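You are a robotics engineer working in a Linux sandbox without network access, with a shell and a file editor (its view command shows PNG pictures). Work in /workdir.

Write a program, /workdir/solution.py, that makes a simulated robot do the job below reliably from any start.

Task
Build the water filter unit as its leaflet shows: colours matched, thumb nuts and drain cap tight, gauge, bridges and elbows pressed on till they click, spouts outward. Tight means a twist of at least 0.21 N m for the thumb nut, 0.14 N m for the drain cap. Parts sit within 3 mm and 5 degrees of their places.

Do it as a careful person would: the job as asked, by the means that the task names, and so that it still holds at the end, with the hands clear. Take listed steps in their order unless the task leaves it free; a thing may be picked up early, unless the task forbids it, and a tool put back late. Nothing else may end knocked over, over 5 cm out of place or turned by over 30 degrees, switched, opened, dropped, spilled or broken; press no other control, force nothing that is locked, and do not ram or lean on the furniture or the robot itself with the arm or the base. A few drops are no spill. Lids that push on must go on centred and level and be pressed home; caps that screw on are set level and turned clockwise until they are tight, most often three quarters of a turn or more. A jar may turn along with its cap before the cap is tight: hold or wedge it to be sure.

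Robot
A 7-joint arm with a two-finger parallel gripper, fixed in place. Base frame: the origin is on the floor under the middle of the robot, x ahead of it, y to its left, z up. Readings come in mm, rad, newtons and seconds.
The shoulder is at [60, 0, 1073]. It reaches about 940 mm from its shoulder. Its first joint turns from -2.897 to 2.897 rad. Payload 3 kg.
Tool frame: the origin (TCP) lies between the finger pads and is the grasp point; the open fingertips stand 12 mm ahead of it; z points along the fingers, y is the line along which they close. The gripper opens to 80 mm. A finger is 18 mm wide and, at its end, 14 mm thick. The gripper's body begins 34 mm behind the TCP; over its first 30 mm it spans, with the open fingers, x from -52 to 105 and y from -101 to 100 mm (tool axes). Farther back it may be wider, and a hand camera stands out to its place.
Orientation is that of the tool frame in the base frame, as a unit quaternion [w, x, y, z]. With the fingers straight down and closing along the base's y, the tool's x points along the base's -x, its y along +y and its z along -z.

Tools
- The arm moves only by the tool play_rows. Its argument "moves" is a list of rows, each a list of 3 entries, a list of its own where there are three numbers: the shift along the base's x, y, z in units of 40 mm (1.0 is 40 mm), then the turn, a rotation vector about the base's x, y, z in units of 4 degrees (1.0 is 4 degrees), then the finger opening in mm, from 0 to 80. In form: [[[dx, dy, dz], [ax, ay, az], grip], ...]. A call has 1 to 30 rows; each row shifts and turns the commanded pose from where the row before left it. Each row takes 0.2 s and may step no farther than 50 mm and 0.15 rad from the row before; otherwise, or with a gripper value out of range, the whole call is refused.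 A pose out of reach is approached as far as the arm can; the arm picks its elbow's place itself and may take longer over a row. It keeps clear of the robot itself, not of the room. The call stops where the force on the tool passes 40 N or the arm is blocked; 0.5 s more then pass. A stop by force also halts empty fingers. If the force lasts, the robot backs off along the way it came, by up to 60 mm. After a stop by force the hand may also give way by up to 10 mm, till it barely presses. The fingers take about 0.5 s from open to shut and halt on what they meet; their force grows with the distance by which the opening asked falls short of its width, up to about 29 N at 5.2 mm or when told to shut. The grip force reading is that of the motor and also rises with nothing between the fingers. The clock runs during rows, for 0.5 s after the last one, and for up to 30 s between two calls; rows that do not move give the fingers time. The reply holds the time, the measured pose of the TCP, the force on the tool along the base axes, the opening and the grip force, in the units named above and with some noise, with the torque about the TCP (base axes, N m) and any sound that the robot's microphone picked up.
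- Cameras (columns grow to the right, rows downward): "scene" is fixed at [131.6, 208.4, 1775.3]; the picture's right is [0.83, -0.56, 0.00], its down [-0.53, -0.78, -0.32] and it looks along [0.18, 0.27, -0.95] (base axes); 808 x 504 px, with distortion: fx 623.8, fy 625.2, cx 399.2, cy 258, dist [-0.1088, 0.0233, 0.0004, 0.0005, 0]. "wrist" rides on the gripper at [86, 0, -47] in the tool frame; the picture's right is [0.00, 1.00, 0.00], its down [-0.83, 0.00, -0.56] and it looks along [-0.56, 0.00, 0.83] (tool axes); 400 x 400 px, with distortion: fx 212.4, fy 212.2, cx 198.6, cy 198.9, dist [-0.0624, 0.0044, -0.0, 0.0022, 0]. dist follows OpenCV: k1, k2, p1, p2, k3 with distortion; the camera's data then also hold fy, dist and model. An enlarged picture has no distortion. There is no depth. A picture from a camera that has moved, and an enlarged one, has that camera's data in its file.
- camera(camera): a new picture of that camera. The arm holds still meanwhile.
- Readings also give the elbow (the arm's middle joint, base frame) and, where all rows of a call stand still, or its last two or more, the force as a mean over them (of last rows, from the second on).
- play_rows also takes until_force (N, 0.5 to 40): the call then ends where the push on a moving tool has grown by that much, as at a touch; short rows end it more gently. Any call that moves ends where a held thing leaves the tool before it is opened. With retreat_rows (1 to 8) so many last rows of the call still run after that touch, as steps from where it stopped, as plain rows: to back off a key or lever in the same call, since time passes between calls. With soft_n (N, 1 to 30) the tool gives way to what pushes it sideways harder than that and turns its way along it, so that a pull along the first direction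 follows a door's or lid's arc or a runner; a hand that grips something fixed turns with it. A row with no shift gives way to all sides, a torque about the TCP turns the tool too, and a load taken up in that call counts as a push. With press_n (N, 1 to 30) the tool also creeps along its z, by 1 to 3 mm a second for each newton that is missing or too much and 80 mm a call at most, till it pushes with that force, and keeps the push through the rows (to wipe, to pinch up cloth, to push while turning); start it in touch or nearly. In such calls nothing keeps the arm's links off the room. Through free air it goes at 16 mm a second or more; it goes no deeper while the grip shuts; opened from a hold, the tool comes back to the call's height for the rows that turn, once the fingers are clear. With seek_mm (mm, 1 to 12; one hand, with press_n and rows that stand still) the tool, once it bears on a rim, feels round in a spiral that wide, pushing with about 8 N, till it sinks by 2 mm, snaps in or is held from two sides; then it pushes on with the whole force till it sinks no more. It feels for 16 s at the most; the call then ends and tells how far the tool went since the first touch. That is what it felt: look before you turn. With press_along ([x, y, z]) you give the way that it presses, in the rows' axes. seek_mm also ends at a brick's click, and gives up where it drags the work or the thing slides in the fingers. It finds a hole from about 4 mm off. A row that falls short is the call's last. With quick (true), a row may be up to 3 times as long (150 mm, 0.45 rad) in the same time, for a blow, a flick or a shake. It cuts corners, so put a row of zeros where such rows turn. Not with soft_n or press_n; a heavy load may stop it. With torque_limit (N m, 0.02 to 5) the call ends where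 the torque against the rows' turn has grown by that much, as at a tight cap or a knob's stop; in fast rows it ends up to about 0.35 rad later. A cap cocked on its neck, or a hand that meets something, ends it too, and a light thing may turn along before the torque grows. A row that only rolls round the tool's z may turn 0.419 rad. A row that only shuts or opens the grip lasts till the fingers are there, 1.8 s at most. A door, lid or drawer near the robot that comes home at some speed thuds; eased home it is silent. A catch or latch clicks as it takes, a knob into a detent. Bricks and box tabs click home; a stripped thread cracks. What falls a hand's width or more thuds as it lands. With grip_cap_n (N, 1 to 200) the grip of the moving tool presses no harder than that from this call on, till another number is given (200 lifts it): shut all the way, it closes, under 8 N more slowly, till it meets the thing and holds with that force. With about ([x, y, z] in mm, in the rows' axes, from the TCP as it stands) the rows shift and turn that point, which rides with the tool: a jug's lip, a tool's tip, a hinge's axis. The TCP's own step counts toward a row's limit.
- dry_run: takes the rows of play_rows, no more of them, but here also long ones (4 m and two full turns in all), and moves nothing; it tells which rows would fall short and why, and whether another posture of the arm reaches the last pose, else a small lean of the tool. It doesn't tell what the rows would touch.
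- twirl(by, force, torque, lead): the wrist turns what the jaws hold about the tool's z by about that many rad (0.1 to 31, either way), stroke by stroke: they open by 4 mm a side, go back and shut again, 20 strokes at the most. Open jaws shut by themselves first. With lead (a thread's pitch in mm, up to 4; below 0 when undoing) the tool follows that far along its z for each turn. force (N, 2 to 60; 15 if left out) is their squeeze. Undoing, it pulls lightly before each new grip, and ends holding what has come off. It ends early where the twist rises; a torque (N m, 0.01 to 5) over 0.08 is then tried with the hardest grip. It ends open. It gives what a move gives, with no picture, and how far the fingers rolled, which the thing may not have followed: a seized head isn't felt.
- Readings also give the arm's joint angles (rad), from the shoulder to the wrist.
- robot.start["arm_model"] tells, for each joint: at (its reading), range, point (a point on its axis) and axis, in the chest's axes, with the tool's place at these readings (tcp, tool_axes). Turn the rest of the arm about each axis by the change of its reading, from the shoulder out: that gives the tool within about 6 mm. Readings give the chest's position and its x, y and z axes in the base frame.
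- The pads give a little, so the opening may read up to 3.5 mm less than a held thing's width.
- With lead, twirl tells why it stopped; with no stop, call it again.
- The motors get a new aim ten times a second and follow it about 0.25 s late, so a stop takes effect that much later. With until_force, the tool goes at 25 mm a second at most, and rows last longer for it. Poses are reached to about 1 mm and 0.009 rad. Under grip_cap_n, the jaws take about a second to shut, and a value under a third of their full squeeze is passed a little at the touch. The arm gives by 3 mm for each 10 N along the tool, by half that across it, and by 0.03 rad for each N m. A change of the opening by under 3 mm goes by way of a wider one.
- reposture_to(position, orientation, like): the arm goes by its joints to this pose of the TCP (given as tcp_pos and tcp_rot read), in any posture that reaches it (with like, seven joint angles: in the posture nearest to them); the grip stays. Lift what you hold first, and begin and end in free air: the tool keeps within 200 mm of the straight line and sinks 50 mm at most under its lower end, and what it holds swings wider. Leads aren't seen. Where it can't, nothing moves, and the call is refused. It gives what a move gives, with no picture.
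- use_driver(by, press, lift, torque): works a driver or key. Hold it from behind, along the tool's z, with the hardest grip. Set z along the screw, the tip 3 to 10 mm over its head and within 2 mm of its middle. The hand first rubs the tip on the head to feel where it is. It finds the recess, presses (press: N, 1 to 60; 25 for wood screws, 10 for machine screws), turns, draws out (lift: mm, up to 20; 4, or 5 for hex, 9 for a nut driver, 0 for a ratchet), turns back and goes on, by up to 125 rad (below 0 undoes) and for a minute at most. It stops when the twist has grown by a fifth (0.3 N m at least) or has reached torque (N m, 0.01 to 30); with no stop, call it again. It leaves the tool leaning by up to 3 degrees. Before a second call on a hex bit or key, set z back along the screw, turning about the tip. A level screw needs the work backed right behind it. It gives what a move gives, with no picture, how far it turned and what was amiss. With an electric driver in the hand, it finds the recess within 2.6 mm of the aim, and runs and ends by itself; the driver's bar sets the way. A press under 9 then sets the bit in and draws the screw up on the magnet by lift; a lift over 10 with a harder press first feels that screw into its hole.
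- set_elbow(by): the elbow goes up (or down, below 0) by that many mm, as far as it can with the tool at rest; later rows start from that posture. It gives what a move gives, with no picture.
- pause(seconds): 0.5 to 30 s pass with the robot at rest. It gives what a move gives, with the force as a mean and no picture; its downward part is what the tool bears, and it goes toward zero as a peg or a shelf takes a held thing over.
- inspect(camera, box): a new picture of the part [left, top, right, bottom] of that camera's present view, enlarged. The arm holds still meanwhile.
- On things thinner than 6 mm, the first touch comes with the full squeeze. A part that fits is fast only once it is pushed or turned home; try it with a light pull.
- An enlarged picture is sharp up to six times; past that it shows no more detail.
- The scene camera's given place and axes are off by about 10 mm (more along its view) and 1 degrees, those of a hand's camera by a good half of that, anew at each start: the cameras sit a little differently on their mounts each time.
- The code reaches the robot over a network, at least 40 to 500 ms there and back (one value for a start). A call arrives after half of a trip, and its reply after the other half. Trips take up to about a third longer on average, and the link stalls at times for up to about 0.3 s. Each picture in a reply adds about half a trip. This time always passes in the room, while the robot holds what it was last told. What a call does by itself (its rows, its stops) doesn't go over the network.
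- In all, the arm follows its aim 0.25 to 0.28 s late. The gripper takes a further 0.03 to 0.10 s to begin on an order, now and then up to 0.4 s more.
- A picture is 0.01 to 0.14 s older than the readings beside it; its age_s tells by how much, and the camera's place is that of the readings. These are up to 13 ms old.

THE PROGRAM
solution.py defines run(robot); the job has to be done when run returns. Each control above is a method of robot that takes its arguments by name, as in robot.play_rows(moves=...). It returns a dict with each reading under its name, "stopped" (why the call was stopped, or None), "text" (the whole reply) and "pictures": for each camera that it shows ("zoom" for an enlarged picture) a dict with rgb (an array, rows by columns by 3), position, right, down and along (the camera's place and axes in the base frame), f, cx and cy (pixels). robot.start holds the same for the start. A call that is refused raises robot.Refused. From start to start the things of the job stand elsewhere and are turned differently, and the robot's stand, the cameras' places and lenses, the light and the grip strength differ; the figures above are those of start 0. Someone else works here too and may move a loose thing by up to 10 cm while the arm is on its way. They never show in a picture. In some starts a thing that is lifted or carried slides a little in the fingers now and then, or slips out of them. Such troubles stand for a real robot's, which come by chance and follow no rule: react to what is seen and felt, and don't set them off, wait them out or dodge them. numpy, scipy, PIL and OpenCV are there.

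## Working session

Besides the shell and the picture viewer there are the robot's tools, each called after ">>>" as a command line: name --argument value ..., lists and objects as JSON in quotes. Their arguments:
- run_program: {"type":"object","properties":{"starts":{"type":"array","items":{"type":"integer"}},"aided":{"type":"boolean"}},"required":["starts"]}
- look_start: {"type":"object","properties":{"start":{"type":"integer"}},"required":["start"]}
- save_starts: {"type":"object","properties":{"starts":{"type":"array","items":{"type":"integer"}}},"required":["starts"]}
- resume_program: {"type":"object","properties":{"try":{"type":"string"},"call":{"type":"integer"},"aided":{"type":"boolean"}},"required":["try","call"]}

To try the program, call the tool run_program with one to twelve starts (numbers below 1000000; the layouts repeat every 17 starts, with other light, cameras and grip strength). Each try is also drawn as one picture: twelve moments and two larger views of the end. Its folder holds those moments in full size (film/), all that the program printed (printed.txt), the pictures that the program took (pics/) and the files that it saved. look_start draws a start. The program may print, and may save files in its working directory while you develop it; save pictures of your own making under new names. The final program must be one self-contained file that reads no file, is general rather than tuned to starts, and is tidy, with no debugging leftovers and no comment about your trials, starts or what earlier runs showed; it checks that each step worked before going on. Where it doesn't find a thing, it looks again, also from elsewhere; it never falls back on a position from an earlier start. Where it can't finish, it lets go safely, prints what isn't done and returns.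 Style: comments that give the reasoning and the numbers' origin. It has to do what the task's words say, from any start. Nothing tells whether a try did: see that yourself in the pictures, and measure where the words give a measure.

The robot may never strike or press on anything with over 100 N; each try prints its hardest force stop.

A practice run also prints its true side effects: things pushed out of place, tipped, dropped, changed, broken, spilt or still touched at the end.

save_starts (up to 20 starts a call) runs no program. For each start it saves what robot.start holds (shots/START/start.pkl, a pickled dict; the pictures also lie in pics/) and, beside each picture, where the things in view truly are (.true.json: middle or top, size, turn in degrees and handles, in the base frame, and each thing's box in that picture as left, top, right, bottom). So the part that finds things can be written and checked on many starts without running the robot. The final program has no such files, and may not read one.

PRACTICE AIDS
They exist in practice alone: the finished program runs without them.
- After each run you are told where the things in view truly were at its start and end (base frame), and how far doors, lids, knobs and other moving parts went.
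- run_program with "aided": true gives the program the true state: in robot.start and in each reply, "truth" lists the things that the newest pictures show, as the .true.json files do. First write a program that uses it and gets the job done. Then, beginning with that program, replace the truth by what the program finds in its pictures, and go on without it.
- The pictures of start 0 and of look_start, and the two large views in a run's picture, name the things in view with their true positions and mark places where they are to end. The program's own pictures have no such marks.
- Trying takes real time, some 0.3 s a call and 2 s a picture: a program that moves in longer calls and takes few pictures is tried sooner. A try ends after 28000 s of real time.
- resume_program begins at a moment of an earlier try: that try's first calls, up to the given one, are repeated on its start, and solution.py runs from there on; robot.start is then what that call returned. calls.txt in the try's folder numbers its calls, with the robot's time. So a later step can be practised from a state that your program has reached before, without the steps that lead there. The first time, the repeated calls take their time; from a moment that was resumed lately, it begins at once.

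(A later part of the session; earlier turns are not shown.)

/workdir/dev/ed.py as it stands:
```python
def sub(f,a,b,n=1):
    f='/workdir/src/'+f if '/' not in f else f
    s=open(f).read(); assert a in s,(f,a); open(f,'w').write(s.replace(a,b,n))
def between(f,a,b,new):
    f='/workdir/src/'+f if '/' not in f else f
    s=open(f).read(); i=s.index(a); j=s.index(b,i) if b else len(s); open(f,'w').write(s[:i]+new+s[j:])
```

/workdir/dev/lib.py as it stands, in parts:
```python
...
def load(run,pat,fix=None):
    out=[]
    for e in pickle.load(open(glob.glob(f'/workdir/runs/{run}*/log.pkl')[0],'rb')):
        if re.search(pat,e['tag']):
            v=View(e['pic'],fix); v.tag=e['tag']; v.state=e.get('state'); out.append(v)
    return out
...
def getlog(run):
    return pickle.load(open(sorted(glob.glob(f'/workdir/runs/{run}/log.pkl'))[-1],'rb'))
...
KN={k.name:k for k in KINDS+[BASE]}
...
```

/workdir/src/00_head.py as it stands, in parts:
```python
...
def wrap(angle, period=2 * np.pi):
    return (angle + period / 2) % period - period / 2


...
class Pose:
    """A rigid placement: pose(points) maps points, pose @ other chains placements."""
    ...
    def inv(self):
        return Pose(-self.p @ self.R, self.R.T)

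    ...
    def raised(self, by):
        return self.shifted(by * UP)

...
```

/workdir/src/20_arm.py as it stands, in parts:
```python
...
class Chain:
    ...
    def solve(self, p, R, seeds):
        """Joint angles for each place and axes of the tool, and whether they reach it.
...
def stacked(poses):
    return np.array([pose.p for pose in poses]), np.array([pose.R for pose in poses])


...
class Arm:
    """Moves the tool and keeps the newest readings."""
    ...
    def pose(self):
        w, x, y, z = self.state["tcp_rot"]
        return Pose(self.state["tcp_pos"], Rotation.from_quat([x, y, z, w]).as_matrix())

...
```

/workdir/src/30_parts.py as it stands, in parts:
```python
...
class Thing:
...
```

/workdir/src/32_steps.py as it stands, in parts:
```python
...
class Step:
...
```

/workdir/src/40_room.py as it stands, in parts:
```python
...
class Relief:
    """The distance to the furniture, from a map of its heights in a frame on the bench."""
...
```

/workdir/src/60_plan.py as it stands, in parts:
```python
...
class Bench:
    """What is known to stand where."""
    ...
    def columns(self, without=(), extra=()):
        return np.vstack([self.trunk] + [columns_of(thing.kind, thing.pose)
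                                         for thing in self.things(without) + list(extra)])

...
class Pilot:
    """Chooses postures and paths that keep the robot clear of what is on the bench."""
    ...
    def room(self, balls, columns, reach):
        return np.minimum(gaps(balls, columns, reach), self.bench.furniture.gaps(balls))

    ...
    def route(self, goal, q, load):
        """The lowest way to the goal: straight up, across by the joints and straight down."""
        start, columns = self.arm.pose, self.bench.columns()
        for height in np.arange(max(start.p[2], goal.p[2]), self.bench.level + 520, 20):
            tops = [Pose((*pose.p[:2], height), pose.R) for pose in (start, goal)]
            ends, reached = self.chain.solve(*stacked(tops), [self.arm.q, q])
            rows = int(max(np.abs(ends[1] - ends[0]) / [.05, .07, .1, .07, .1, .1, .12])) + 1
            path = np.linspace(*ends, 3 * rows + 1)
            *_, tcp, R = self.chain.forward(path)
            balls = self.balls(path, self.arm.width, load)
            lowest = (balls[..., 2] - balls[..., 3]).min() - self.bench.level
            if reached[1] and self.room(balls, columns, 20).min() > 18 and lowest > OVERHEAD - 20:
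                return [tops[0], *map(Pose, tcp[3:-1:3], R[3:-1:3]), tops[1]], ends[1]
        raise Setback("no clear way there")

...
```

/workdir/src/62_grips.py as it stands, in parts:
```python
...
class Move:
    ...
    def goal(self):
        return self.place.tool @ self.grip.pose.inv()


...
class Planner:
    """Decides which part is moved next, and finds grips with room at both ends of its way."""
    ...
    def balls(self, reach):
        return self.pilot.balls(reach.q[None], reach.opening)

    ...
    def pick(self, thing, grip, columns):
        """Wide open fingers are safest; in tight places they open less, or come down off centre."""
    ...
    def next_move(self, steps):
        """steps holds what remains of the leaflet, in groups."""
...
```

```bash
cd /workdir; cat src/51_find.py src/52_relief.py; cat dev/wrap.py dev/build.sh dev/ed.py dev/lib.py dev/pl.py
```

```text
# ---------------------------------------------------------------- finding the parts

SURE = 0.62  # real parts score about 0.7 to 1, look-alikes in the leaflet or in shadows less


def contrast(view, thing, free):
    """How much more of the thing's paints there is within their outlines than around (up to 1).

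    Only the free pixels count; None if too little of the thing is in sight.
    """
    paints, solids = [paint for paint in thing.kind.paints if paint in PAINTS], thing.solids
    uv = view.project(np.vstack([s.points for s in solids if s.colour in paints]))
    if view.inside(uv).mean() < 0.6:
        return None
    model = np.zeros(free.shape, np.uint8)
    # The cameras look down, so higher pieces cover lower ones.
    for solid in sorted(solids, key=lambda s: s.points[:, 2].max()):
        view.fill(model, solid, 1 + (*paints, solid.colour).index(solid.colour))
    rim = 2 * int(5 * view.px_per_mm(thing.pose.p)) + 1
    shares = []
    for i, paint in enumerate(paints):
        want = (model == i + 1).astype(np.uint8)
        within = cv2.erode(want, cv2.getStructuringElement(cv2.MORPH_CROSS, (3, 3)))
        around = (cv2.dilate(want, np.ones((rim, rim))) - want) & free & (model == 0)
        if np.count_nonzero(within & free) > max(0.6 * np.count_nonzero(within), 8):
            shares.append(cv2.mean(view.paint(paint), within & free)[0] - cv2.mean(view.paint(paint), around)[0])
    return np.mean(shares) if shares else None


class Search:
    """Looks for things in a set of pictures, past the things that are already known."""

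    def __init__(self, views, known):
        self.hiders = [solid for thing in known for solid in thing.hiders]
        self.free = {view: 1 - view.cover(self.hiders + view.hiders) for view in views}

    def ratings(self, thing, views=None):
        rated = [(contrast(view, thing, self.free[view]), view) for view in views or self.free]
        return sorted((pair for pair in rated if pair[0] is not None), key=lambda pair: -pair[0])

    def score(self, thing, views=None):
        """Unknown things hide it in some views, so the better ones count. None if it is out of sight."""
        shares = [share for share, _ in self.ratings(thing, views)]
        return np.percentile(shares, 60) if shares else None

    def climbed(self, thing):
        """The thing slid on its level for as long as its score rises."""
        views = [view for _, view in self.ratings(thing)]
        views = views[::len(views) // 6 + 1]
        for step in (8, 8, 8, 4, 4):
            near = [Thing(thing.kind, thing.pose.shifted(by)) for by in step * grid([0, -1, 1], [0, -1, 1], 0)]
            thing = max(near, key=lambda thing: sum(share for share, _ in self.ratings(thing, views)))
        return thing

    def refined(self, thing, reaches):
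        """The thing slid and turned on its level until it fits, and the share of outline that does."""
        def pose_of(x):
            return Pose(thing.pose.p + [x[0], x[1], 0], turn(x[2] * UP) @ thing.pose.R)

        views = [view for _, view in self.ratings(thing)[:6]] or list(self.free)
        spin = 0.5 if thing.kind.period or thing.pose.tilt > 0.5 else 1e-4
        x, share = fit(views, thing.kind.solids, thing.kind.paints, pose_of, np.zeros(3),
                       np.array([30, 30, spin]), reaches, self.hiders)
        return Thing(thing.kind, pose_of(x)), share

    def patches(self, colour, z):
        """The middles of this paint's patches on whose place most views agree, the surest first."""
        places = [blobs(view, colour, z, free) for view, free in self.free.items()]
        places = np.vstack([middles[(areas > 60) & (areas < 9000)] for middles, areas in places])
        around = places[:, None] + grid([-6, 0, 6], [-6, 0, 6], 0)
        votes, seen = np.zeros((2, len(places)))
        for view, free in self.free.items():
            uv = view.project(around)
            u, v = np.clip(uv.round().astype(int), 0, view.size - 1).transpose(2, 0, 1)
            counts = view.inside(uv) * free[v, u]
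            votes += np.sum(counts * view.paint(colour)[v, u], 1)
            seen += counts.sum(1)
        agreement, kept = votes / (seen + 3), []
        for i in np.argsort(-agreement):
            if agreement[i] > 0.25 and all(np.linalg.norm(places[i] - other) > 16 for other in kept):
                kept.append(np.median(places[np.linalg.norm(places - places[i], axis=1) < 20], axis=0))
        return kept

    def guesses(self, kind, level):
        """Groups of poses; each group stands for one place where such a thing may be."""
        if kind is HEAD:
            reds, blues = (self.patches(colour, level + 22) for colour in ("red", "blue"))
            return [[Pose.flat(*(red + blue)[:2] / 2, level, np.arctan2(*(blue - red)[1::-1]))]
                    for red, blue in itertools.product(reds, blues)
                    if abs(np.linalg.norm(blue - red) - 230) < 15]
        middle = kind.paint_middle
        yaws = np.arange(0, max(kind.period, 1e-3) - 1e-6, 30 * DEG)
        return [[Pose.flat(*place, yaw) @ Pose(-middle) for yaw in yaws]
                for place in self.patches(kind.paints[0], level + middle[2])]

    def find(self, kind, level, allowed):
        """The things of this kind at allowed places, with their scores, the best first."""
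        rough = []
        for poses in self.guesses(kind, level):
            things = [Thing(kind, pose) for pose in poses if allowed(pose.p)]
            if things:
                views = [view for _, view in self.ratings(things[0])[:4]]
                thing = max(things, key=lambda thing: self.score(thing, views) or 0) if things[1:] else things[0]
                rough.append((self.score(thing) or 0, thing))
        kept = []
        for _, thing in sorted(rough, key=lambda pair: -pair[0])[:kind.count + 2]:
            thing, _ = self.refined(self.climbed(thing), (7, 5, 3))
            if all(np.linalg.norm(thing.pose.p - other.pose.p) > 20 for _, other in kept):
                kept.append((self.score(thing) or 0, thing))
        return sorted(kept, key=lambda pair: -pair[0])
# ---------------------------------------------------------------- the furniture's shape

def straightened(view):
    """The picture's fine detail without distortion, where it is valid, and its camera matrix."""
    K = np.array([[view.f[0], 0, view.c[0]], [0, view.f[1], view.c[1]], [0, 0, 1]])
    # Ratios to the neighbourhood don't depend on the exposure.
    detail = np.log(cv2.GaussianBlur(view.rgb.astype(np.float32), (0, 0), 0.6) + 20)
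    detail -= cv2.GaussianBlur(detail, (0, 0), 3)
    valid = cv2.undistort(1 - view.cover(view.hiders), K, view.dist)
    return cv2.undistort(detail, K, view.dist), cv2.erode(valid, np.ones((13, 13))), K


def stereo_points(views, level, free):
    """Points on textured surfaces, for the first picture's free pixels, from others taken some cm off.

    Each height is tried in turn: at the right one, all pictures agree around a pixel.
    """
    def power(image):
        return cv2.blur(cv2.transform(image * image, np.ones((1, 3))), (7, 7))

    (first, valid, K), eye = straightened(views[0]), views[0].pose
    free = cv2.erode(cv2.undistort(free, K, views[0].dist), np.ones((7, 7)))
    to_rays, contrast = eye.R @ np.linalg.inv(K), power(first) + 1e-4
    # Even steps in parallax, of about half a pixel, from below the bench to near the camera.
    drops = 1 / np.linspace(1 / (eye.p[2] - level + 60), 1 / 130, 130)
    cost = np.zeros((len(drops), *valid.shape), np.float32)
    for view in views[1:]:
        other, other_valid, K = straightened(view)
        for i, drop in enumerate(drops):
            plane = np.eye(3) - np.outer(eye.p - view.pose.p, UP) / drop
            moved, seen = (cv2.warpPerspective(image, K @ view.pose.R.T @ plane @ to_rays, valid.shape[::-1],
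                                               flags=cv2.INTER_LINEAR | cv2.WARP_INVERSE_MAP)
                           for image in (other, other_valid))
            cost[i] += np.where(seen, power(first - moved) / contrast, 1) / (len(views) - 1)
    # Only edges themselves count, as the window smears them over their surroundings.
    rows, columns = np.nonzero(valid & free & (np.linalg.norm(first, axis=2) > 0.08))
    cost = cost[:, rows, columns]
    best = cost.argmin(0)
    rival = np.where(np.abs(np.arange(len(drops))[:, None] - best) > 5, cost, 9).min(0)
    sure = (cost.min(0) < np.minimum(0.28, 0.5 * rival)) & (best > 0)
    rays = np.column_stack([columns, rows, np.ones(len(rows))])[sure] @ to_rays.T
    return eye.p - rays * (drops[best[sure]] / rays[:, 2])[:, None]


def leaflet_plane(points):
    """The frame of the steep plane that most points lie on (x level, y up it), and its range in x."""
    chance, best, plane = np.random.default_rng(0), np.zeros(0, int), None
    for a, b, c in points[chance.integers(len(points), size=(300, 3))]:
        normal = unit(np.cross(b - a, c - a) + 1e-9)
        near = np.flatnonzero(np.abs((points - a) @ normal) < 4)
        if 0.2 < abs(normal[2]) < 0.8 and len(near) > len(best):
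            best = near
    if len(best) < 2000:
        return Pose(), (0, 0)
    middle = points[best].mean(0)
    normal = np.linalg.eigh(np.cov(points[best].T))[1][:, 0]
    normal *= np.sign(normal[2])
    level = unit(np.cross(UP, normal))
    plane = Pose(middle, np.column_stack([level, np.cross(normal, level), normal]))
    # Other things that the plane happens to cut give few points.
    counts, edges = np.histogram(plane.inv()(points[best])[:, 0], np.arange(-400, 400, 4))
    dense = np.flatnonzero(counts > len(best) / 1000)
    return plane, (edges[dense[0]] - 4, edges[dense[-1] + 1] + 4)


def furniture_relief(points, base, known):
    """The relief of what the points show beside the known things' columns."""
    edges, levels, points = Relief.EDGES, Relief.LEVELS, base.inv()(points)
    cells = (edges[1:] + edges[:-1]) / 2
    middles, shape = grid(cells, cells, 0), (len(cells), len(cells))
    # Parts lie close under the leaflet, so it gets a plane of its own, up to its top at 270.
    plane, (left, right) = leaflet_plane(points[(points[:, 2] > 30) & (np.abs(points[:, 0]) < 330)])
    x, _, over = plane.inv()(middles).T
    leaflet = -over / plane.R[2, 2]
    leaflet = np.where((x > left) & (x < right) & (leaflet < 330), leaflet.clip(0, 270), 0).reshape(shape)
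    x, _, over = plane.inv()(points).T
    counts = np.histogramdd(points[(x < left) | (x > right) | (over > 20)], (edges, edges, levels))[0]
    # Stereo smears a thing by about 10 mm, and the bench itself by as much in height.
    beside = gaps(np.append(base(middles), 0 * middles[:, :1], 1)[:, None], known).reshape(shape) > 14
    counts *= beside[..., None] * (levels[1:] > 12)
    # False matches come in small clumps, or hang in the air; real surfaces give hundreds of points.
    dense = ndimage.uniform_filter(counts, (3, 3, 7), mode="constant") * 63 > 40
    clumps = ndimage.label(ndimage.maximum_filter(dense, (3, 3, 7)))[0]
    solid = (counts > 1) & dense & np.isin(clumps, clumps[..., levels[1:] < 120])
    tops = (solid * levels[1:]).max(2).astype(np.float32)
    tops *= (tops > 60) | (ndimage.uniform_filter(np.sign(tops), 5) > 0.25)
    # Plain patches between the edges give no points, so gaps of a few cm are filled.
    tops = cv2.morphologyEx(tops, cv2.MORPH_CLOSE, np.ones((5, 5))) * beside
    # The tips of tall things are often missed.
    return Relief(base, np.maximum(tops + 0.15 * np.maximum(tops - 50, 0), leaflet))
# ======== development wrapper (never part of the final file)
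import pickle as _pickle, traceback as _tb, time as _time, sys as _sys, os as _os, glob as _glob
np.set_printoptions(precision=2, suppress=True, linewidth=170)
DEV = {'calls': [], 'fits': [], 'marks': []}
_KN = {k.name: k for k in KINDS + [BASE]}
def _v(a, n=1): return '(' + ','.join('%.*f' % (n, x) for x in a) + ')'
def _n(): return len(DEV['calls']) - 1
class _Spy:
    def __init__(s, robot):
        s._r = robot; s.start = robot.start; s.Refused = robot.Refused
        s._log('start', {}, robot.start)
    def _log(s, name, kw, r):
        r = dict(r)
        if r.get('pictures'):
            r['pictures'] = {k: {**p, 'rgb': cv2.imencode('.png', np.ascontiguousarray(p['rgb']))[1]} for k, p in r['pictures'].items()}
        f = _sys._getframe(2); where = []
        while f and len(where) < 9:
            where.append(f.f_code.co_name); f = f.f_back
        DEV['calls'].append((name, kw, r, where))
    def __getattr__(s, name):
        def f(**kw):
            try: r = getattr(s._r, name)(**kw)
            except s.Refused as e:
                print('   REFUSED', name, str(e)[:200]); DEV['calls'].append((name, kw, {'refused': str(e)}, [])); raise
            s._log(name, kw, r)
            notes = [l for l in r['text'].split('\n') if re.search('heard|leant|as far as|blocked|left the|slid', l) and 'as far along' not in l and l != 'heard: snap']
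            if r.get('stopped') and not re.search('as much as was asked|amount asked', r['stopped']): notes.append(r['stopped'])
            if notes: print('   !![%d %s]' % (_n(), name), *[n[:150] for n in dict.fromkeys(notes)])
            return r
        return f
_fit0 = fit
def fit(views, solids, paints, pose_of, start, prior, *a, **k):
    x, share = _fit0(views, solids, paints, pose_of, start, prior, *a, **k)
    f = _sys._getframe(1); who = f.f_code.co_name; up = f.f_back.f_code.co_name
    if len(views) == 1 and up != 'find':
        hid = a[1] if len(a) > 1 else ()
        try: P, N, C = outline(views[0], placed(solids, pose_of(x)) + views[0].near(np.vstack([s.points for s in placed(solids, pose_of(x))]), list(hid) + views[0].hiders, 20), paints); uv = views[0].project(P)
        except Exception: uv = np.zeros((0, 2))
        tag = {'refined': 'pin', 'check_hold': 'hold'}.get(who, who)
        DEV['fits'].append((_n(), tag, x, share, uv))
        print(' %s%s%.2f' % (tag, _v(list(x[:2]) + list(x[2:] / DEG)), share), end='')
    return x, share
def _state(job):
    b, e, p = job.bench, job.scout.eyes, job.planner
    T = lambda t: (t.kind.name, t.pose.p, t.pose.R)
    colours = job.__dict__.get('_colours')
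    return dict(base=T(b.base), loose=[T(t) for t in b.loose], fitted=[T(t) for t in b.fitted], area=b.area,
                furniture=(b.furniture.frame.p, b.furniture.frame.R, b.furniture.tops), home=p.home and T(p.home),
                eyes=dict(fix=e.fix, offset=e.offset, gain=e.gain), mount=(e.mount.p, e.mount.R), lens=DEV['lens'], start=DEV['start'],
                steps=[[(s.kind.name, s.seat.p, s.seat.R, s.mouth, s.host.name) for s in g] for g in job.steps], time=job.arm.state['time_s'], call=_n(), q=job.arm.q)
def _restore(job, D):
    b, e = job.bench, job.scout.eyes
    T = lambda t: Thing(_KN[t[0]], Pose(t[1], t[2]))
    b.base, b.loose, b.fitted, b.area = T(D['base']), [T(t) for t in D['loose']], [T(t) for t in D['fitted']], D['area']
    b.furniture = Relief(Pose(*D['furniture'][:2]), D['furniture'][2]); job.planner.home = D['home'] and T(D['home'])
    e.__dict__.update(D['eyes']); e.mount = Pose(*D['mount'])
    job.steps = [[Step(_KN[k], Pose(p, R), m, _KN[h]) for k, p, R, m, h in g] for g in D['steps']]
_advance, _carry, _init = Job.advance, Job.carry_out, Job.__init__
def _advance2(job):
    DEV['marks'].append(_state(job)); _advance(job)
def _carry2(job, m):
    Bi = job.bench.base.pose.inv()
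    print('\n#%d %s%s%s c%.1f L%d s%.1f%s' % (_n(), m.thing.kind.name, _v(Bi(m.thing.pose.p)[:2], 0), '' if m.step else '>' + _v(Bi(m.goal.p)[:2], 0), m.cost, 180.5 - m.pick.tool.tilt / DEG, m.pick.q[2], ' SW' * bool(m.pick.sweep)), end='')
    _carry(job, m)
def _init2(job, robot):
    found = None
    if robot.start['time_s'] > 0:
        for f in sorted(_glob.glob('/workdir/runs/*/marks.pkl'))[::-1]:
            for D in _pickle.load(open(f, 'rb')):
                if not found and abs(D['time'] - robot.start['time_s']) < .6 and np.abs(D['q'] - robot.start['joint angles']).max() < .01: found = D
        robot.start = {**robot.start, 'pictures': {'wrist': found['lens']}, 'arm_model': found['start']['arm_model']}
    DEV['lens'] = robot.start['pictures']['wrist']; DEV['start'] = {k: v for k, v in robot.start.items() if k not in ('pictures', 'truth')}
    _init(job, robot); DEV['job'] = job
    if found: _restore(job, found); DEV['survey'] = found['eyes']
Job.advance, Job.carry_out, Job.__init__ = _advance2, _carry2, _init2
_push, _tighten = Fitter.push, Fitter.tighten
def _push2(f, step, seat, depth):
    c = f.arm.clicks
    try: _push(f, step, seat, depth)
    finally: print(' end%s%s' % (_v(f.bench.base.pose.R.T @ (f.hand.foot.p - seat.p)), ' click' * (f.arm.clicks > c)), end='')
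def _tighten2(f, *a):
    n = _n(); r = _tighten(f, *a)
    print(' T%s%s' % (_v([c[2]['torque'][2] * 100 for c in DEV['calls'][n:] if 'torque' in c[2]], 0), r), end=''); return r
Fitter.push, Fitter.tighten = _push2, _tighten2
_run = run
def run(robot):
    t0 = _time.process_time()
    try: _run(_Spy(robot))
    except Exception: print('\n' + _tb.format_exc()[-900:])
    finally:
        job = DEV.pop('job'); e = job.scout.eyes; DEV['survey'] = dict(fix=e.fix, offset=e.offset, gain=e.gain, base=(job.bench.base.pose.p, job.bench.base.pose.R))
        _pickle.dump(DEV['marks'], open('marks.pkl', 'wb'))
        _pickle.dump(DEV, open('log.pkl', 'wb')); print('\ncpu %.0f s, calls %d, pictures %d' % (_time.process_time() - t0, len(DEV['calls']), sum(bool(c[2].get('pictures')) for c in DEV['calls'])))
#!/bin/bash
# build.sh [dev files...]: concatenates src/*.py (and the given dev files) into solution.py
cd /workdir; python3 - "$@" <<'PY'
import glob,sys
open('solution.py','w').write('\n\n\n'.join(open(f).read().strip('\n') for f in sorted(glob.glob('src/*.py'))+sys.argv[1:])+'\n')
PY
python3 -m py_compile solution.py && wc -l solution.py
def sub(f,a,b,n=1):
    f='/workdir/src/'+f if '/' not in f else f
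    s=open(f).read(); assert a in s,(f,a); open(f,'w').write(s.replace(a,b,n))
def between(f,a,b,new):
    f='/workdir/src/'+f if '/' not in f else f
    s=open(f).read(); i=s.index(a); j=s.index(b,i) if b else len(s); open(f,'w').write(s[:i]+new+s[j:])
import glob, pickle, re, json, sys
from scipy.ndimage import gaussian_filter1d
for f in sorted(glob.glob('/workdir/src/*.py')): exec(compile(open(f).read(),f,'exec'))
np.set_printoptions(precision=2,suppress=True,linewidth=170)
def draw(view,solids,paints=None,k=1,tag=''):
    im=cv2.resize(view.rgb[...,::-1],None,fx=k,fy=k,interpolation=cv2.INTER_CUBIC)
    paints=paints or list({s.colour for s in solids if s.colour})
    try:
        P,N,C=outline(view,solids,paints)
        for u in view.project(P): cv2.circle(im,tuple(int(round(((a+.5)*k-.5)*16)) for a in u),14,(255,0,255),-1,cv2.LINE_AA,4)
    except ValueError: pass
    cv2.putText(im,tag,(3,12),0,.45,(0,255,255),1)
    return im
def tile(ims,cols,out='/workdir/dev/t.png',size=None):
    if size: ims=[cv2.resize(i,None,fx=size/max(i.shape[:2]),fy=size/max(i.shape[:2]),interpolation=cv2.INTER_AREA) for i in ims]
    h=max(i.shape[0] for i in ims); w=max(i.shape[1] for i in ims)
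    rows=-(-len(ims)//cols); W=np.zeros((rows*h,cols*w,3),np.uint8)
    for i,im in enumerate(ims): W[i//cols*h:i//cols*h+im.shape[0],i%cols*w:i%cols*w+im.shape[1]]=im
    cv2.imwrite(out,W)
def load(run,pat,fix=None):
    out=[]
    for e in pickle.load(open(glob.glob(f'/workdir/runs/{run}*/log.pkl')[0],'rb')):
        if re.search(pat,e['tag']):
            v=View(e['pic'],fix); v.tag=e['tag']; v.state=e.get('state'); out.append(v)
    return out
def shape_fit(views,make,x0,reaches=(2,1.2,.8,.5),paints=None,prior=3.0,label=''):
    """make(x)->placed solids; gradient edges where the paint isn't a known one."""
    x0=np.array(x0,float); x=x0.copy()
    for reach in reaches:
        S=make(x); M=[]
        for v in views:
            try: P,N,C=outline(v,S,paints or list({s.colour for s in S if s.colour}))
            except ValueError: continue
            if len(P)<5: continue
            uv=v.project(P); sc=v.px_per_mm(P.mean(0)); R=int(max(2,reach*sc))
            own=np.argmin([np.abs((P@s.faces[:,:3].T+s.faces[:,3]).max(1))+np.array([abs(cv2.pointPolygonTest(h,tuple(map(float,u)),True)) for u in uv]) for s in S for h in [cv2.convexHull(v.project(s.points).astype(np.float32))]],axis=0)
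            st=np.arange(-R-3,R+4); rgb=v.sample(uv[:,None]+N[:,None]*st[:,None])
            g=np.linalg.norm(gaussian_filter1d(rgb,.8,axis=1,order=1),axis=2)
            k=np.argmax(g[:,3:-3]*(1-.4*abs(st[3:-3])/R),1)+3; r=np.arange(len(k))
            a,b,c=g[r,k-1],g[r,k],g[r,k+1]; o=st[k]+np.clip(.5*(c-a)/np.maximum(2*b-a-c,1e-6),-.7,.7); f=b>2.5
            kn=np.isin(C,list(HUES))
            if kn.any(): o[kn],f[kn]=find_edges(v,uv[kn],N[kn],C[kn],R)
            M.append((v,own[f],(uv+N*o[:,None])[f],sc))
        def res(x):
            S=make(x); out=[]
            for v,own,E,sc in M:
                H=[cv2.convexHull(v.project(s.points).astype(np.float32)) for s in S]
                out+=[cv2.pointPolygonTest(H[i],(float(e[0]),float(e[1])),True)/sc for i,e in zip(own,E)]
            return np.array(out)
        for it in range(3):
            r=res(x); J=np.column_stack([(res(x+d)-r)/.05 for d in np.eye(len(x))*.05])
            w=1/(1+(r/(reach*.4))**2)**2/.15**2*.2
            H=J.T*w@J+np.eye(len(x))/prior**2
            x=x-np.linalg.solve(H,J.T@(w*r)+(x-x0)/prior**2)
    print(label,x,'\n     sd',np.sqrt(np.diag(np.linalg.inv(H))),'med',np.median(abs(r)).round(3),len(r))
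    return x
def start(s):
    d=pickle.load(open(f'/workdir/shots/{s}/start.pkl','rb'))
    T=json.load(open(f'/workdir/shots/{s}/pics/000_scene.true.json'))['things']
    b=[t for t in T if t['name']=='filter base'][0]
    return d,T,Pose.flat(b['centre'][0],b['centre'][1],740,b['yaw']*DEG)
def scene_fix(v,T):
    P=np.array([t['centre'] for t in T if t['size'][2]<31 and 'box' in t]); U=np.array([[(t['box'][0]+t['box'][2])/2-.5,(t['box'][1]+t['box'][3])/2-.5] for t in T if t['size'][2]<31 and 'box' in t])
    r=least_squares(lambda x:np.append((v.project(P,v.given.nudged(x))-U).ravel(),x/[10,10,15,.02,.02,.02]*.5),np.zeros(6),loss='soft_l1')
    return r.x
def tp(st):
    w,x,y,z=st['tcp_rot']; return Pose(st['tcp_pos'],Rotation.from_quat([x,y,z,w]).as_matrix())
def getlog(run):
    return pickle.load(open(sorted(glob.glob(f'/workdir/runs/{run}/log.pkl'))[-1],'rb'))
def unpack(p): return {**p,'rgb':cv2.imdecode(p['rgb'],1)}
def shots(L,pat='.',cal=None):
    """Views of the calls whose stack matches pat; cal = dict(fix, offset, gain)."""
    out=[]; st=None
    for i,(name,kw,r,where) in enumerate(L['calls']):
        if 'tcp_pos' in r: st=r
        if r.get('pictures') and re.search(pat,' '.join(where)):
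            for cam,p in r['pictures'].items():
                p=unpack(p); hand=kw.get('camera',cam)=='wrist'
                if cal and hand: p['position']=p['position']-cal['offset']
                v=View(p,cal['fix'] if cal and hand else None); v.tool=tp(st); v.state=st; v.i=i; v.tag='%d %s'%(i,' '.join(where[1:3])); v.age=p.get('age_s'); v.truth=r.get('truth')
                if hand: v.hiders=placed(finger_solids(st['width']),v.tool,hide=True)
                v.balance(cal['gain'] if cal and hand else None); out.append(v)
    return out
KN={k.name:k for k in KINDS+[BASE]}
def runof(s): return '01%d_start%d'%(7 if s<6 else 8,s)
def things_of(run,L=None):
    import os
    f=f'/workdir/runs/{run}/known.pkl'
    return [Thing(KN[n],Pose(p,R)) for n,p,R in (pickle.load(open(f,'rb')) if os.path.exists(f) else (L or getlog(run))['things'])]
exec(open('/workdir/dev/lib.py').read())
import time
class R: 
    def __init__(s,st): s.start=st
def world(s):
    D=pickle.load(open(f'/workdir/dev/lay{s}.pkl','rb'))
    arm=Arm(R(D['start'])); b=Bench(arm.chain.shoulder); K=[Thing(KN[n],Pose(p,Rm)) for n,p,Rm in D['things']]
    b.base=K[0]; b.loose=K[1:]; b.furniture=furniture_relief(np.load(f'/workdir/dev/pts{s}.npy'),K[0].pose,b.columns())
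    b.area=cv2.convexHull(np.float32([t.pose.p[:2] for t in K]))
    return b,Planner(Pilot(arm,b))
if __name__=='__main__':
  for s in map(int,sys.argv[1:]):
    b,P=world(s); out=[]; t=time.time(); steps=leaflet(list(CARTRIDGES)); Bi=b.base.pose.inv()
    for n in range(45):
        if not steps: break
        m=P.next_move(steps)
        if not m:
            m.step=steps[0][0]; m.thing=next(t for t in b.loose if t.kind is m.step.kind)
        th=m.thing; at='%s(%d,%d)'%(th.kind.name.split()[-1][:4],*Bi(th.pose.p)[:2])
        if not m: out.append('**STUCK '+at)
        elif m.cost>1.1 or not m.step: out.append(at+('' if m.step else '>(%d,%d)'%tuple(Bi(m.goal.p)[:2]))+' %.1f+%.1f'%(m.pick.cost,m.place.cost)+(' L%d'%(180-m.pick.tool.tilt/DEG+.5) if m.pick.tool.tilt<3.1 else '')+(' s%.1f'%m.pick.q[2] if m.pick.q[2] else '')+(' SW' if m.pick.sweep else ''))
        if th.kind is BASE: b.move_base(m.goal); continue
        b.loose.remove(th)
        if m.step:
            steps[0].remove(m.step); b.fitted.append(Thing(th.kind,b.base.pose@m.step.seat)); steps=[g for g in steps if g]
        else: b.loose.append(Thing(th.kind,m.goal))
    print(s,'%.0fs'%(time.time()-t),*out,sep='; ',flush=True)
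```

```bash
cd /workdir; export OMP_NUM_THREADS=1; ls runs/019_start3; cat > dev/rt.py <<'E'
exec(open('/workdir/dev/lib.py').read())
class R:
    def __init__(s,st): s.start=st
def restore(run,k=-1):
    D=pickle.load(open(f'/workdir/runs/{run}/marks.pkl','rb'))[k]
    L=getlog(run); st={}
    for c in L['calls'][:D['call']+1]:
        if 'tcp_pos' in c[2]: st=c[2]
    arm=Arm(R({**D['start'],**st})); b=Bench(arm.chain.shoulder)
    T=lambda t: Thing(KN[t[0]],Pose(t[1],t[2]))
    b.base,b.loose,b.fitted,b.area=T(D['base']),[T(t) for t in D['loose']],[T(t) for t in D['fitted']],D['area']
    b.furniture=Relief(Pose(*D['furniture'][:2]),D['furniture'][2])
    steps=[[Step(KN[k],Pose(p,R_),m,KN[h]) for k,p,R_,m,h in g] for g in D['steps']]
    P=Planner(Pilot(arm,b)); P.home=D['home'] and T(D['home'])
    return D,b,P,steps
if __name__=='__main__':
    D,b,P,steps=restore('019_start3'); print(D['call'])
    m=P.next_move(steps); pi=P.pilot
    print(m.thing.kind.name,m.pick.tool.p,m.pick.q,pi.arm.pose.p,pi.arm.q)
    start=pi.arm.pose; goal=m.pick.tool; columns=b.columns()
    for h in np.arange(160,520,20):
        tops=[Pose((*p.p[:2],b.level+h),p.R) for p in (start,goal)]
        ends,reached=pi.chain.solve(*stacked(tops),[pi.arm.q,m.pick.q])
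        path=np.linspace(*ends,40); balls=pi.balls(path,48)
        print(h,reached,pi.room(balls,columns,40).min(),pi.room(balls,columns,40)[[0,-1]],(balls[...,2]-balls[...,3]).min()-b.level,ends[1])
E
python3 dev/rt.py
```

```text
calls.txt
film
film.png
log.pkl
marks.pkl
pics
printed.txt
solution.py
119
thumb nut [794.1  313.88 760.19] [0.34 1.29 0.   0.81 0.41 1.02 1.52] [ 428.6  587.1 1110.8] [ 1.12  0.39 -0.14  1.46  0.05  1.21  0.02]
160 [ True  True] -15.544696807861328 [-9.78 40.  ] 139.92363785352575 [0.33 1.02 0.   0.95 0.38 1.14 1.57]
180 [ True  True] -8.233634948730469 [ 0.62 40.  ] 160.3972263698398 [0.33 0.99 0.   0.94 0.38 1.17 1.59]
200 [ True  True] 1.6026110649108887 [ 1.6 40. ] 180.9049120412883 [0.33 0.98 0.   0.93 0.37 1.21 1.6 ]
220 [ True  True] 7.662637710571289 [ 7.66 40.  ] 201.4080470781406 [0.33 0.96 0.   0.9  0.37 1.24 1.61]
240 [ True  True] 25.4075870513916 [25.41 40.  ] 221.9257596176575 [0.33 0.95 0.   0.87 0.36 1.28 1.63]
260 [ True  True] 40.0 [40. 40.] 242.49286127305936 [0.33 0.95 0.   0.83 0.36 1.33 1.64]
280 [ True  True] 40.0 [40. 40.] 263.1224367772113 [0.32 0.95 0.   0.77 0.35 1.38 1.66]
300 [ True  True] 40.0 [40. 40.] 284.04974999934325 [0.32 0.97 0.   0.68 0.35 1.44 1.68]
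320 [ True False] 40.0 [40. 40.] 287.00977407917867 [0.32 1.04 0.   0.55 0.35 1.54 1.71]
340 [ True False] 40.0 [40. 40.] 327.21975698172673 [0.32 0.97 0.   0.57 0.34 1.55 1.71]
360 [ True False] 40.0 [40. 40.] 347.21975698172673 [0.32 0.87 0.   0.69 0.34 1.55 1.71]
380 [ True False] 25.87751579284668 [40. 40.] 172.66758809784892 [0.31 1.16 0.   0.55 0.35 1.79 1.79]
400 [ True False] 20.61811637878418 [40. 40.] 164.17215409854737 [0.3  1.17 0.   0.55 0.36 1.88 1.82]
420 [ True False] 28.564014434814453 [40. 40.] 183.47853320781564 [0.3  1.14 0.   0.55 0.4  2.03 1.88]
440 [ True False] -30.99660301208496 [40.   -2.84] 23.798089422862176 [0.25 1.41 0.   0.55 0.61 2.42 1.88]
460 [ True False] -38.416202545166016 [ 40.   -37.77] -3.521324534168798 [0.18 1.58 0.   0.55 1.06 2.66 1.88]
480 [ True False] -34.180134773254395 [ 40.   -34.18] 1.8198648713944294 [0.14 1.6  0.   0.55 1.5  2.63 1.88]
500 [ True False] -23.983295440673828 [ 40.   -16.32] 23.63320005749199 [0.12 1.58 0.   0.55 1.72 2.49 1.88]
```

View /workdir/start0/pics/000_scene.png

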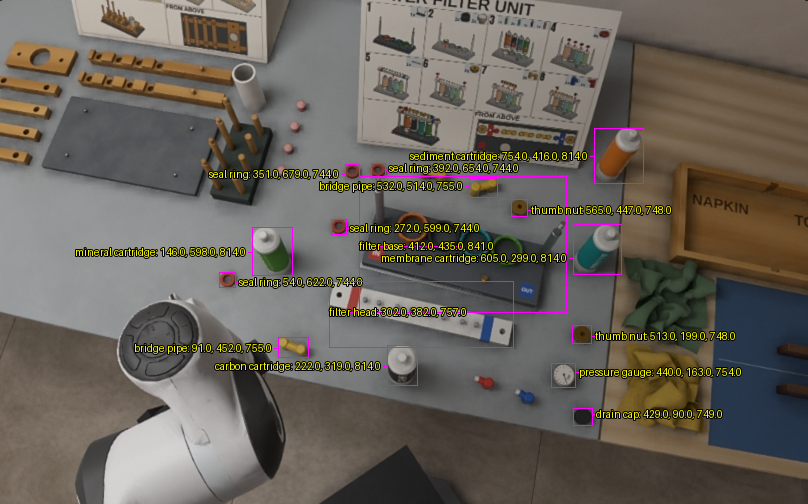

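```bash
cd /workdir; cat > /tmp/e.py <<'E'
exec(open('/workdir/dev/ed.py').read())
sub('60_plan.py',"np.arange(max(start.p[2], goal.p[2]), self.bench.level + 520, 20)","np.arange(min(start.p[2], goal.p[2]), self.bench.level + 520, 20)")
sub('60_plan.py',"Pose((*pose.p[:2], height), pose.R) for pose in (start, goal)","pose.raised(max(height - pose.p[2], 0)) for pose in (start, goal)")
E
python3 /tmp/e.py; dev/build.sh dev/wrap.py; tail -3 runs/019_start3/calls.txt; cat /tmp/b.txt | wc -l
```

```text
1937 solution.py
118 183.8 s pause
119 184.3 s camera
120 215.9 s play_rows
9
```

>>> resume_program --try "019_start3" --call 119 --aided true

```text
start 3: the program crashed; ended at 183 s after 0 calls; force stops 0; side effects: none; picture: runs/020_start3/film.png
truly, at the start (base frame, mm): filter base middle [534.0, 435.0, 841.0], turned -45.0 degrees; sediment cartridge middle [659.0, 522.0, 814.0], turned 2.0 degrees; carbon cartridge middle [221.0, 541.0, 814.0], turned -139.0 degrees; membrane cartridge middle [709.0, 450.0, 814.0], turned -90.0 degrees; mineral cartridge middle [454.0, 684.0, 814.0], turned -164.0 degrees; seal ring middle [371.0, 676.0, 744.0], turned 131.0 degrees; seal ring middle [379.0, 612.0, 744.0], turned -179.0 degrees; seal ring middle [340.0, 481.0, 744.0], turned -99.0 degrees; seal ring middle [325.0, 585.0, 744.0], turned -96.0 degrees; filter head middle [509.0, 301.0, 757.0], turned -43.0 degrees; pressure gauge middle [773.0, 373.0, 754.0], turned 47.0 degrees; drain cap middle [716.0, 284.0, 749.0], turned -137.0 degrees; thumb nut middle [794.0, 315.0, 748.0], turned 33.0 degrees; thumb nut middle [536.0, 151.0, 748.0], turned 77.0 degrees; bridge pipe middle [297.0, 386.0, 755.0], turned -176.0 degrees; bridge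 pipe middle [439.0, 259.0, 755.0], turned -113.0 degrees
truly, at the end (base frame, mm): filter base middle [534.0, 435.0, 841.0], turned -45.0 degrees; sediment cartridge middle [659.0, 522.0, 814.0], turned 2.0 degrees; carbon cartridge middle [221.0, 541.0, 814.0], turned -139.0 degrees; membrane cartridge middle [709.0, 450.0, 814.0], turned -90.0 degrees; mineral cartridge middle [454.0, 684.0, 814.0], turned -164.0 degrees; seal ring middle [371.0, 676.0, 744.0], turned 131.0 degrees; seal ring middle [379.0, 612.0, 744.0], turned -179.0 degrees; seal ring middle [340.0, 481.0, 744.0], turned -99.0 degrees; seal ring middle [325.0, 585.0, 744.0], turned -96.0 degrees; filter head middle [509.0, 301.0, 757.0], turned -43.0 degrees; pressure gauge middle [773.0, 373.0, 754.0], turned 47.0 degrees; drain cap middle [716.0, 284.0, 749.0], turned -137.0 degrees; thumb nut middle [794.0, 315.0, 748.0], turned 33.0 degrees; thumb nut middle [536.0, 151.0, 748.0], turned 77.0 degrees; bridge pipe middle [297.0, 386.0, 755.0], turned -176.0 degrees; bridge pipe middle [439.0, 259.0, 755.0], turned -113.0 degrees

Traceback (most recent call last):
  File "solution.py", line 1932, in run
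    try: _run(_Spy(robot))
         ~~~~^^^^^^^^^^^^^
  File "solution.py", line 1842, in run
    Job(robot).work()
    ~~~^^^^^^^
  File "solution.py", line 1915, in _init2
    robot.start = {**robot.start, 'pictures': {'wrist': found['lens']}, 'arm_model': found['start']['arm_model']}
                                                        ~~~~~^^^^^^^^
TypeError: 'NoneType' object is not subscriptable

Traceback (most recent call last):
  File "solution.py", line 1935, in run
    job = DEV.pop('job'); e = job.scout.eyes; DEV['survey'] = dict(fix=e.fix, offset=e.offset, gain=e.gain, base=(job.bench.base.pose.p, job.bench.base.pose.R))
KeyError: 'job'
```

```bash
cd /workdir; cat > /tmp/e.py <<'E'
exec(open('/workdir/dev/ed.py').read())
between('/workdir/dev/wrap.py',"        for f in sorted(_glob.glob('/workdir/runs/*/marks.pkl'))","        robot.start = {**robot.start, 'pictures'","""        files = _glob.glob('/workdir/dev/resume.pkl'); print('checkpoint', files)
        found = min(_pickle.load(open(files[0], 'rb')), key=lambda D: np.abs(D['q'] - robot.start['joint angles']).max())
        print('mark', found['call'], np.abs(found['q'] - robot.start['joint angles']).max())
""")
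E
python3 /tmp/e.py; cp runs/019_start3/marks.pkl dev/resume.pkl; dev/build.sh dev/wrap.py
```

```text
1937 solution.py
```

>>> resume_program --try "019_start3" --call 119 --aided true

```text
start 3: the program ran to its end; ended at 325 s after 49 calls; force stops 0; side effects: fu gauge is still touched; fu base is still touched; picture: runs/021_start3/film.png
truly, at the start (base frame, mm): filter base middle [534.0, 435.0, 841.0], turned -45.0 degrees; sediment cartridge middle [659.0, 522.0, 814.0], turned 2.0 degrees; carbon cartridge middle [221.0, 541.0, 814.0], turned -139.0 degrees; membrane cartridge middle [709.0, 450.0, 814.0], turned -90.0 degrees; mineral cartridge middle [454.0, 684.0, 814.0], turned -164.0 degrees; seal ring middle [371.0, 676.0, 744.0], turned 131.0 degrees; seal ring middle [379.0, 612.0, 744.0], turned -179.0 degrees; seal ring middle [340.0, 481.0, 744.0], turned -99.0 degrees; seal ring middle [325.0, 585.0, 744.0], turned -96.0 degrees; filter head middle [509.0, 301.0, 757.0], turned -43.0 degrees; pressure gauge middle [773.0, 373.0, 754.0], turned 47.0 degrees; drain cap middle [716.0, 284.0, 749.0], turned -137.0 degrees; thumb nut middle [794.0, 315.0, 748.0], turned 33.0 degrees; thumb nut middle [536.0, 151.0, 748.0], turned 77.0 degrees; bridge pipe middle [297.0, 386.0, 755.0], turned -176.0 degrees; bridge pipe middle [439.0, 259.0, 755.0], turned -113.0 degrees
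truly, at the end (base frame, mm): filter base middle [534.0, 435.0, 841.0], turned -45.0 degrees; sediment cartridge middle [659.0, 522.0, 814.0], turned 2.0 degrees; carbon cartridge middle [221.0, 541.0, 814.0], turned -139.0 degrees; membrane cartridge middle [709.0, 450.0, 814.0], turned -90.0 degrees; mineral cartridge middle [454.0, 684.0, 814.0], turned -164.0 degrees; seal ring middle [379.0, 612.0, 744.0], turned -179.0 degrees; seal ring middle [340.0, 481.0, 744.0], turned -99.0 degrees; filter head middle [509.0, 301.0, 757.0], turned -43.0 degrees; pressure gauge middle [471.0, 454.0, 873.0], turned -104.0 degrees; drain cap middle [716.0, 284.0, 749.0], turned -137.0 degrees; thumb nut middle [355.0, 340.0, 748.0], turned 82.0 degrees; thumb nut middle [536.0, 151.0, 748.0], turned 77.0 degrees; bridge pipe middle [297.0, 386.0, 755.0], turned -176.0 degrees; bridge pipe middle [439.0, 259.0, 755.0], turned -113.0 degrees; bridge pipe middle [478.0, 202.0, 755.0], turned -98.0 degrees; inlet elbow middle [386.0, 287.0, 755.0], turned -104.0 degrees
checkpoint ['/workdir/dev/resume.pkl']
mark 119 0.013999999999999985

#0 thumb nut(268,99)>(-60,-195) c0.7 L20 s0.0 pin(-0.8,1.2,0.0)0.65 pin(-0.6,0.3,-0.0)0.54 hold(-2.4,1.1,0.3)0.98
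#27 gauge(212,125) c0.6 L40 s0.0 pin(0.1,0.8,-0.0)1.00 pin(-0.5,-0.0,-0.0)1.00
ne 1842, in run
    Job(robot).work()
    ~~~~~~~~~~~~~~~^^
  File "solution.py", line 1838, in work
    self.advance()
    ~~~~~~~~~~~~^^
  File "solution.py", line 1904, in _advance2
    DEV['marks'].append(_state(job)); _advance(job)
                                      ~~~~~~~~^^^^^
  File "solution.py", line 1823, in advance
    self.carry_out(move)
    ~~~~~~~~~~~~~~^^^^^^
  File "solution.py", line 1908, in _carry2
    _carry(job, m)
    ~~~~~~^^^^^^^^
  File "solution.py", line 1828, in carry_out
    self.fitter.fit(move)
    ~~~~~~~~~~~~~~~^^^^^^
  File "solution.py", line 1722, in fit
    hand.lower(seat.raised(depth + 28) @ hand.held.pose.inv(), move.place.q, 1.5)
    ~~~~~~~~~~^^^^^^^^^^^^^^^^^^^^^^^^^^^^^^^^^^^^^^^^^^^^^^^^^^^^^^^^^^^^^^^^^^^
  File "solution.py", line 1633, in lower
    raise Setback("something was in the way")
<run_path>.Setback: something was in the way


cpu 28 s, calls 50, pictures 8
```

```bash
cd /workdir; export OMP_NUM_THREADS=1; cat > dev/cl.py <<'E'
# cl.py run from to : lists the calls of a run
exec(open('/workdir/dev/lib.py').read())
L=getlog(sys.argv[1]+'*'); a,b=int(sys.argv[2]),int(sys.argv[3]) if len(sys.argv)>3 else None
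B=Pose(*L['survey']['base']); Bi=B.inv()
for i,(name,kw,r,where) in list(enumerate(L['calls']))[a:b]:
    if 'tcp_pos' not in r: print(i,name,where[:2] or r); continue
    if name=='pause' and '-p' not in sys.argv: continue
    k={x:y for x,y in kw.items() if x not in('moves','position','orientation','like','press_along')}
    mv='%dr %s g%.0f'%(len(kw['moves']),(B.R.T@np.sum([m[0] for m in kw['moves']],0)*40).round(1),kw['moves'][-1][2]) if 'moves' in kw else ''
    print(i,'%.0fs'%r['time_s'],name[:6],'<'.join(w for w in where if w not in('call','play','<genexpr>','follow'))[:24],mv,k or '','->',Bi(r['tcp_pos']).round(1),'F',(B.R.T@r['force']).round(1),'Tz',r['torque'][2],'w',r['width'],(r['stopped'] or '')[:40])
    if '-t' in sys.argv: print(r['text'])
E
python3 dev/cl.py 021 0 60
```

```text
0 182s start run<<module><_run_code<_   -> [-182.    32.6  370.6] F [0.4 0.6 0.3] Tz 0.0 w 80.4 
1 200s play_r stand<fingers<take<carry 1r [0. 0. 0.] g48  -> [-182.9   32.8  370.7] F [-0.3 -0.8  0. ] Tz -0.01 w 48.0 
2 206s play_r travel<come_over<take<ca 26r [ 451.3   66.4 -188. ] g48  -> [268.9  98.1 183.6] F [0.3 1.  0.1] Tz 0.03 w 48.0 
3 208s repost settle<travel<come_over<   -> [268.5  98.9 182.4] F [-0.   0.3  0.2] Tz 0.0 w 48.0 
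4 209s play_r travel<come_over<take<ca 1r [ -0.1   0.3 -19.7] g48  -> [267.5  99.7 163.8] F [0.4 0.  1.2] Tz 0.03 w 48.0 
6 camera ['wide', 'review']
7 218s play_r lower<take<carry_out<_ca 10r [   0.9   -0.6 -125.8] g48 {'until_force': 3.5} -> [269.5  98.4  37. ] F [-0.5  0.2 -0.4] Tz 0.0 w 48.0 
8 220s repost settle<lower<take<carry_   -> [267.9  98.8  34.7] F [ 0.3  0.7 -0.6] Tz 0.01 w 48.0 
10 inspect ['zoom', 'pinpoint']
11 224s play_r lower<take<carry_out<_ca 2r [ -1.1   0.5 -12.9] g48 {'until_force': 3.5} -> [267.2  99.7  22.1] F [ 0.3 -0.1  0.1] Tz 0.04 w 48.0 
12 225s repost settle<lower<take<carry_   -> [267.2  99.5  20.3] F [-0.2 -0.1  0.6] Tz -0.01 w 48.0 
14 228s play_r stand<fingers<take<carry 1r [0. 0. 0.] g0  -> [267.1  99.3  19.8] F [-0.1  0.4  0.2] Tz 0.02 w 29.0 
16 inspect ['zoom', 'pinpoint']
17 232s play_r rise<take<carry_out<_car 3r [ 0.  0. 10.] g0  -> [267.   99.3  29.7] F [-0.   0.4 -0.2] Tz 0.04 w 29.0 
18 239s play_r travel<come_over<set_dow 29r [-326.6 -293.6  200. ] g0  -> [ -60.3 -194.5  228.8] F [ 0.4 -0.8 -0.8] Tz -0.02 w 29.0 
19 241s repost settle<travel<come_over<   -> [ -59.6 -194.3  229.8] F [-0.3 -0.  -0.3] Tz 0.01 w 29.0 
20 242s play_r travel<come_over<set_dow 2r [ -0.   -0.  -47.3] g0  -> [ -59.8 -195.1  182.5] F [-0.4 -0.2 -0.7] Tz 0.02 w 29.0 
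22 inspect ['zoom', 'check_hold']
23 252s play_r lower<set_down<carry_out 12r [  -0.1    0.7 -155.1] g0 {'until_force': 3.5} -> [ -59.5 -193.2   26.6] F [ 0.7 -0.1 -0.6] Tz 0.02 w 29.0 
24 253s repost settle<lower<set_down<ca   -> [ -60.2 -194.8   25. ] F [-0.7 -0.3 -1.2] Tz 0.01 w 29.0 
25 256s play_r rise<set_down<carry_out< 13r [  0.   0. -12.] g0 {'until_force': 2} -> [ -59.8 -193.9   19.8] F [ 0.4 -0.1  0.3] Tz -0.01 w 29.0 stopped in row 7: the force on the tool 
26 257s play_r stand<fingers<let_go<set 1r [0. 0. 0.] g40  -> [ -59.8 -193.8   19.8] F [-0.1 -0.8 -0.4] Tz 0.0 w 39.9 
27 259s play_r rise<let_go<set_down<car 3r [ 0.   0.  17.2] g40  -> [ -59.6 -193.9   37. ] F [-1.  -1.  -0.6] Tz 0.0 w 39.9 
28 271s play_r stand<fingers<take<carry 1r [0. 0. 0.] g56  -> [ -59.4 -193.5   37.5] F [ 0.3 -0.3 -0.5] Tz 0.0 w 55.9 
29 278s play_r travel<come_over<take<ca 26r [271.8 318.7 160. ] g56  -> [213.7 124.1 197.1] F [ 0.  -0.7 -0.8] Tz -0.02 w 55.9 
30 279s repost settle<travel<come_over<   -> [212.1 125.1 197.3] F [-0.7  0.8  0.4] Tz -0.02 w 55.9 
31 280s play_r travel<come_over<take<ca 1r [  0.3   0.  -34.6] g56  -> [212.8 125.2 162.6] F [-0.4  0.4 -1.1] Tz 0.0 w 55.9 
33 camera ['wide', 'review']
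34 288s play_r lower<take<carry_out<_ca 9r [  -0.1   -0.3 -112.6] g56 {'until_force': 3.5} -> [212.2 124.5  50.4] F [-0.1  0.5  0.1] Tz -0.01 w 55.9 
35 290s repost settle<lower<take<carry_   -> [212.2 125.5  48.6] F [-0.3  0.1  0.2] Tz 0.01 w 55.9 
37 inspect ['zoom', 'pinpoint']
38 295s play_r lower<take<carry_out<_ca 3r [ -0.3   0.4 -23.4] g56 {'until_force': 3.5} -> [212.2 124.9  24.6] F [0.3 0.  0.4] Tz 0.0 w 55.9 
39 296s repost settle<lower<take<carry_   -> [212.4 125.7  23.1] F [-0.1  0.4 -0.3] Tz -0.01 w 55.9 
41 299s play_r stand<fingers<take<carry 1r [0. 0. 0.] g0  -> [211.7 125.9  23.2] F [-0.4 -0.3  0.3] Tz 0.05 w 36.5 
43 inspect ['zoom', 'pinpoint']
44 303s play_r rise<take<carry_out<_car 3r [ 0.  0. 10.] g0  -> [211.6 124.9  32.3] F [-0.7  0.3 -0.1] Tz 0.05 w 36.5 
45 311s play_r travel<come_over<fit<car 30r [-41.8 -46.8 182.9] g0  -> [169.4  78.4 215.4] F [-0.4 -0.2 -0.2] Tz 0.01 w 36.5 
46 317s play_r travel<come_over<fit<car 25r [-227.8 -111.1   -2.9] g0  -> [-57.7 -32.6 212.9] F [ 0.6  0.4 -1.7] Tz 0.01 w 36.5 
47 318s repost settle<travel<come_over<   -> [-58.1 -32.6 212.4] F [-0.3  0.4  0. ] Tz 0.01 w 36.5 
48 320s play_r travel<come_over<fit<car 1r [  0.1  -0.4 -26.5] g0  -> [-58.6 -34.3 185.3] F [-0.1 -1.2  0.5] Tz 0.03 w 36.5 
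49 325s play_r lower<fit<carry_out<_car 17r [  0.8   0.8 -94.1] g0 {'until_force': 3.5} -> [-57.6 -32.5 142.3] F [ 1.5 -0.5  1.2] Tz 0.01 w 36.5 stopped in row 14: the force on the tool
```

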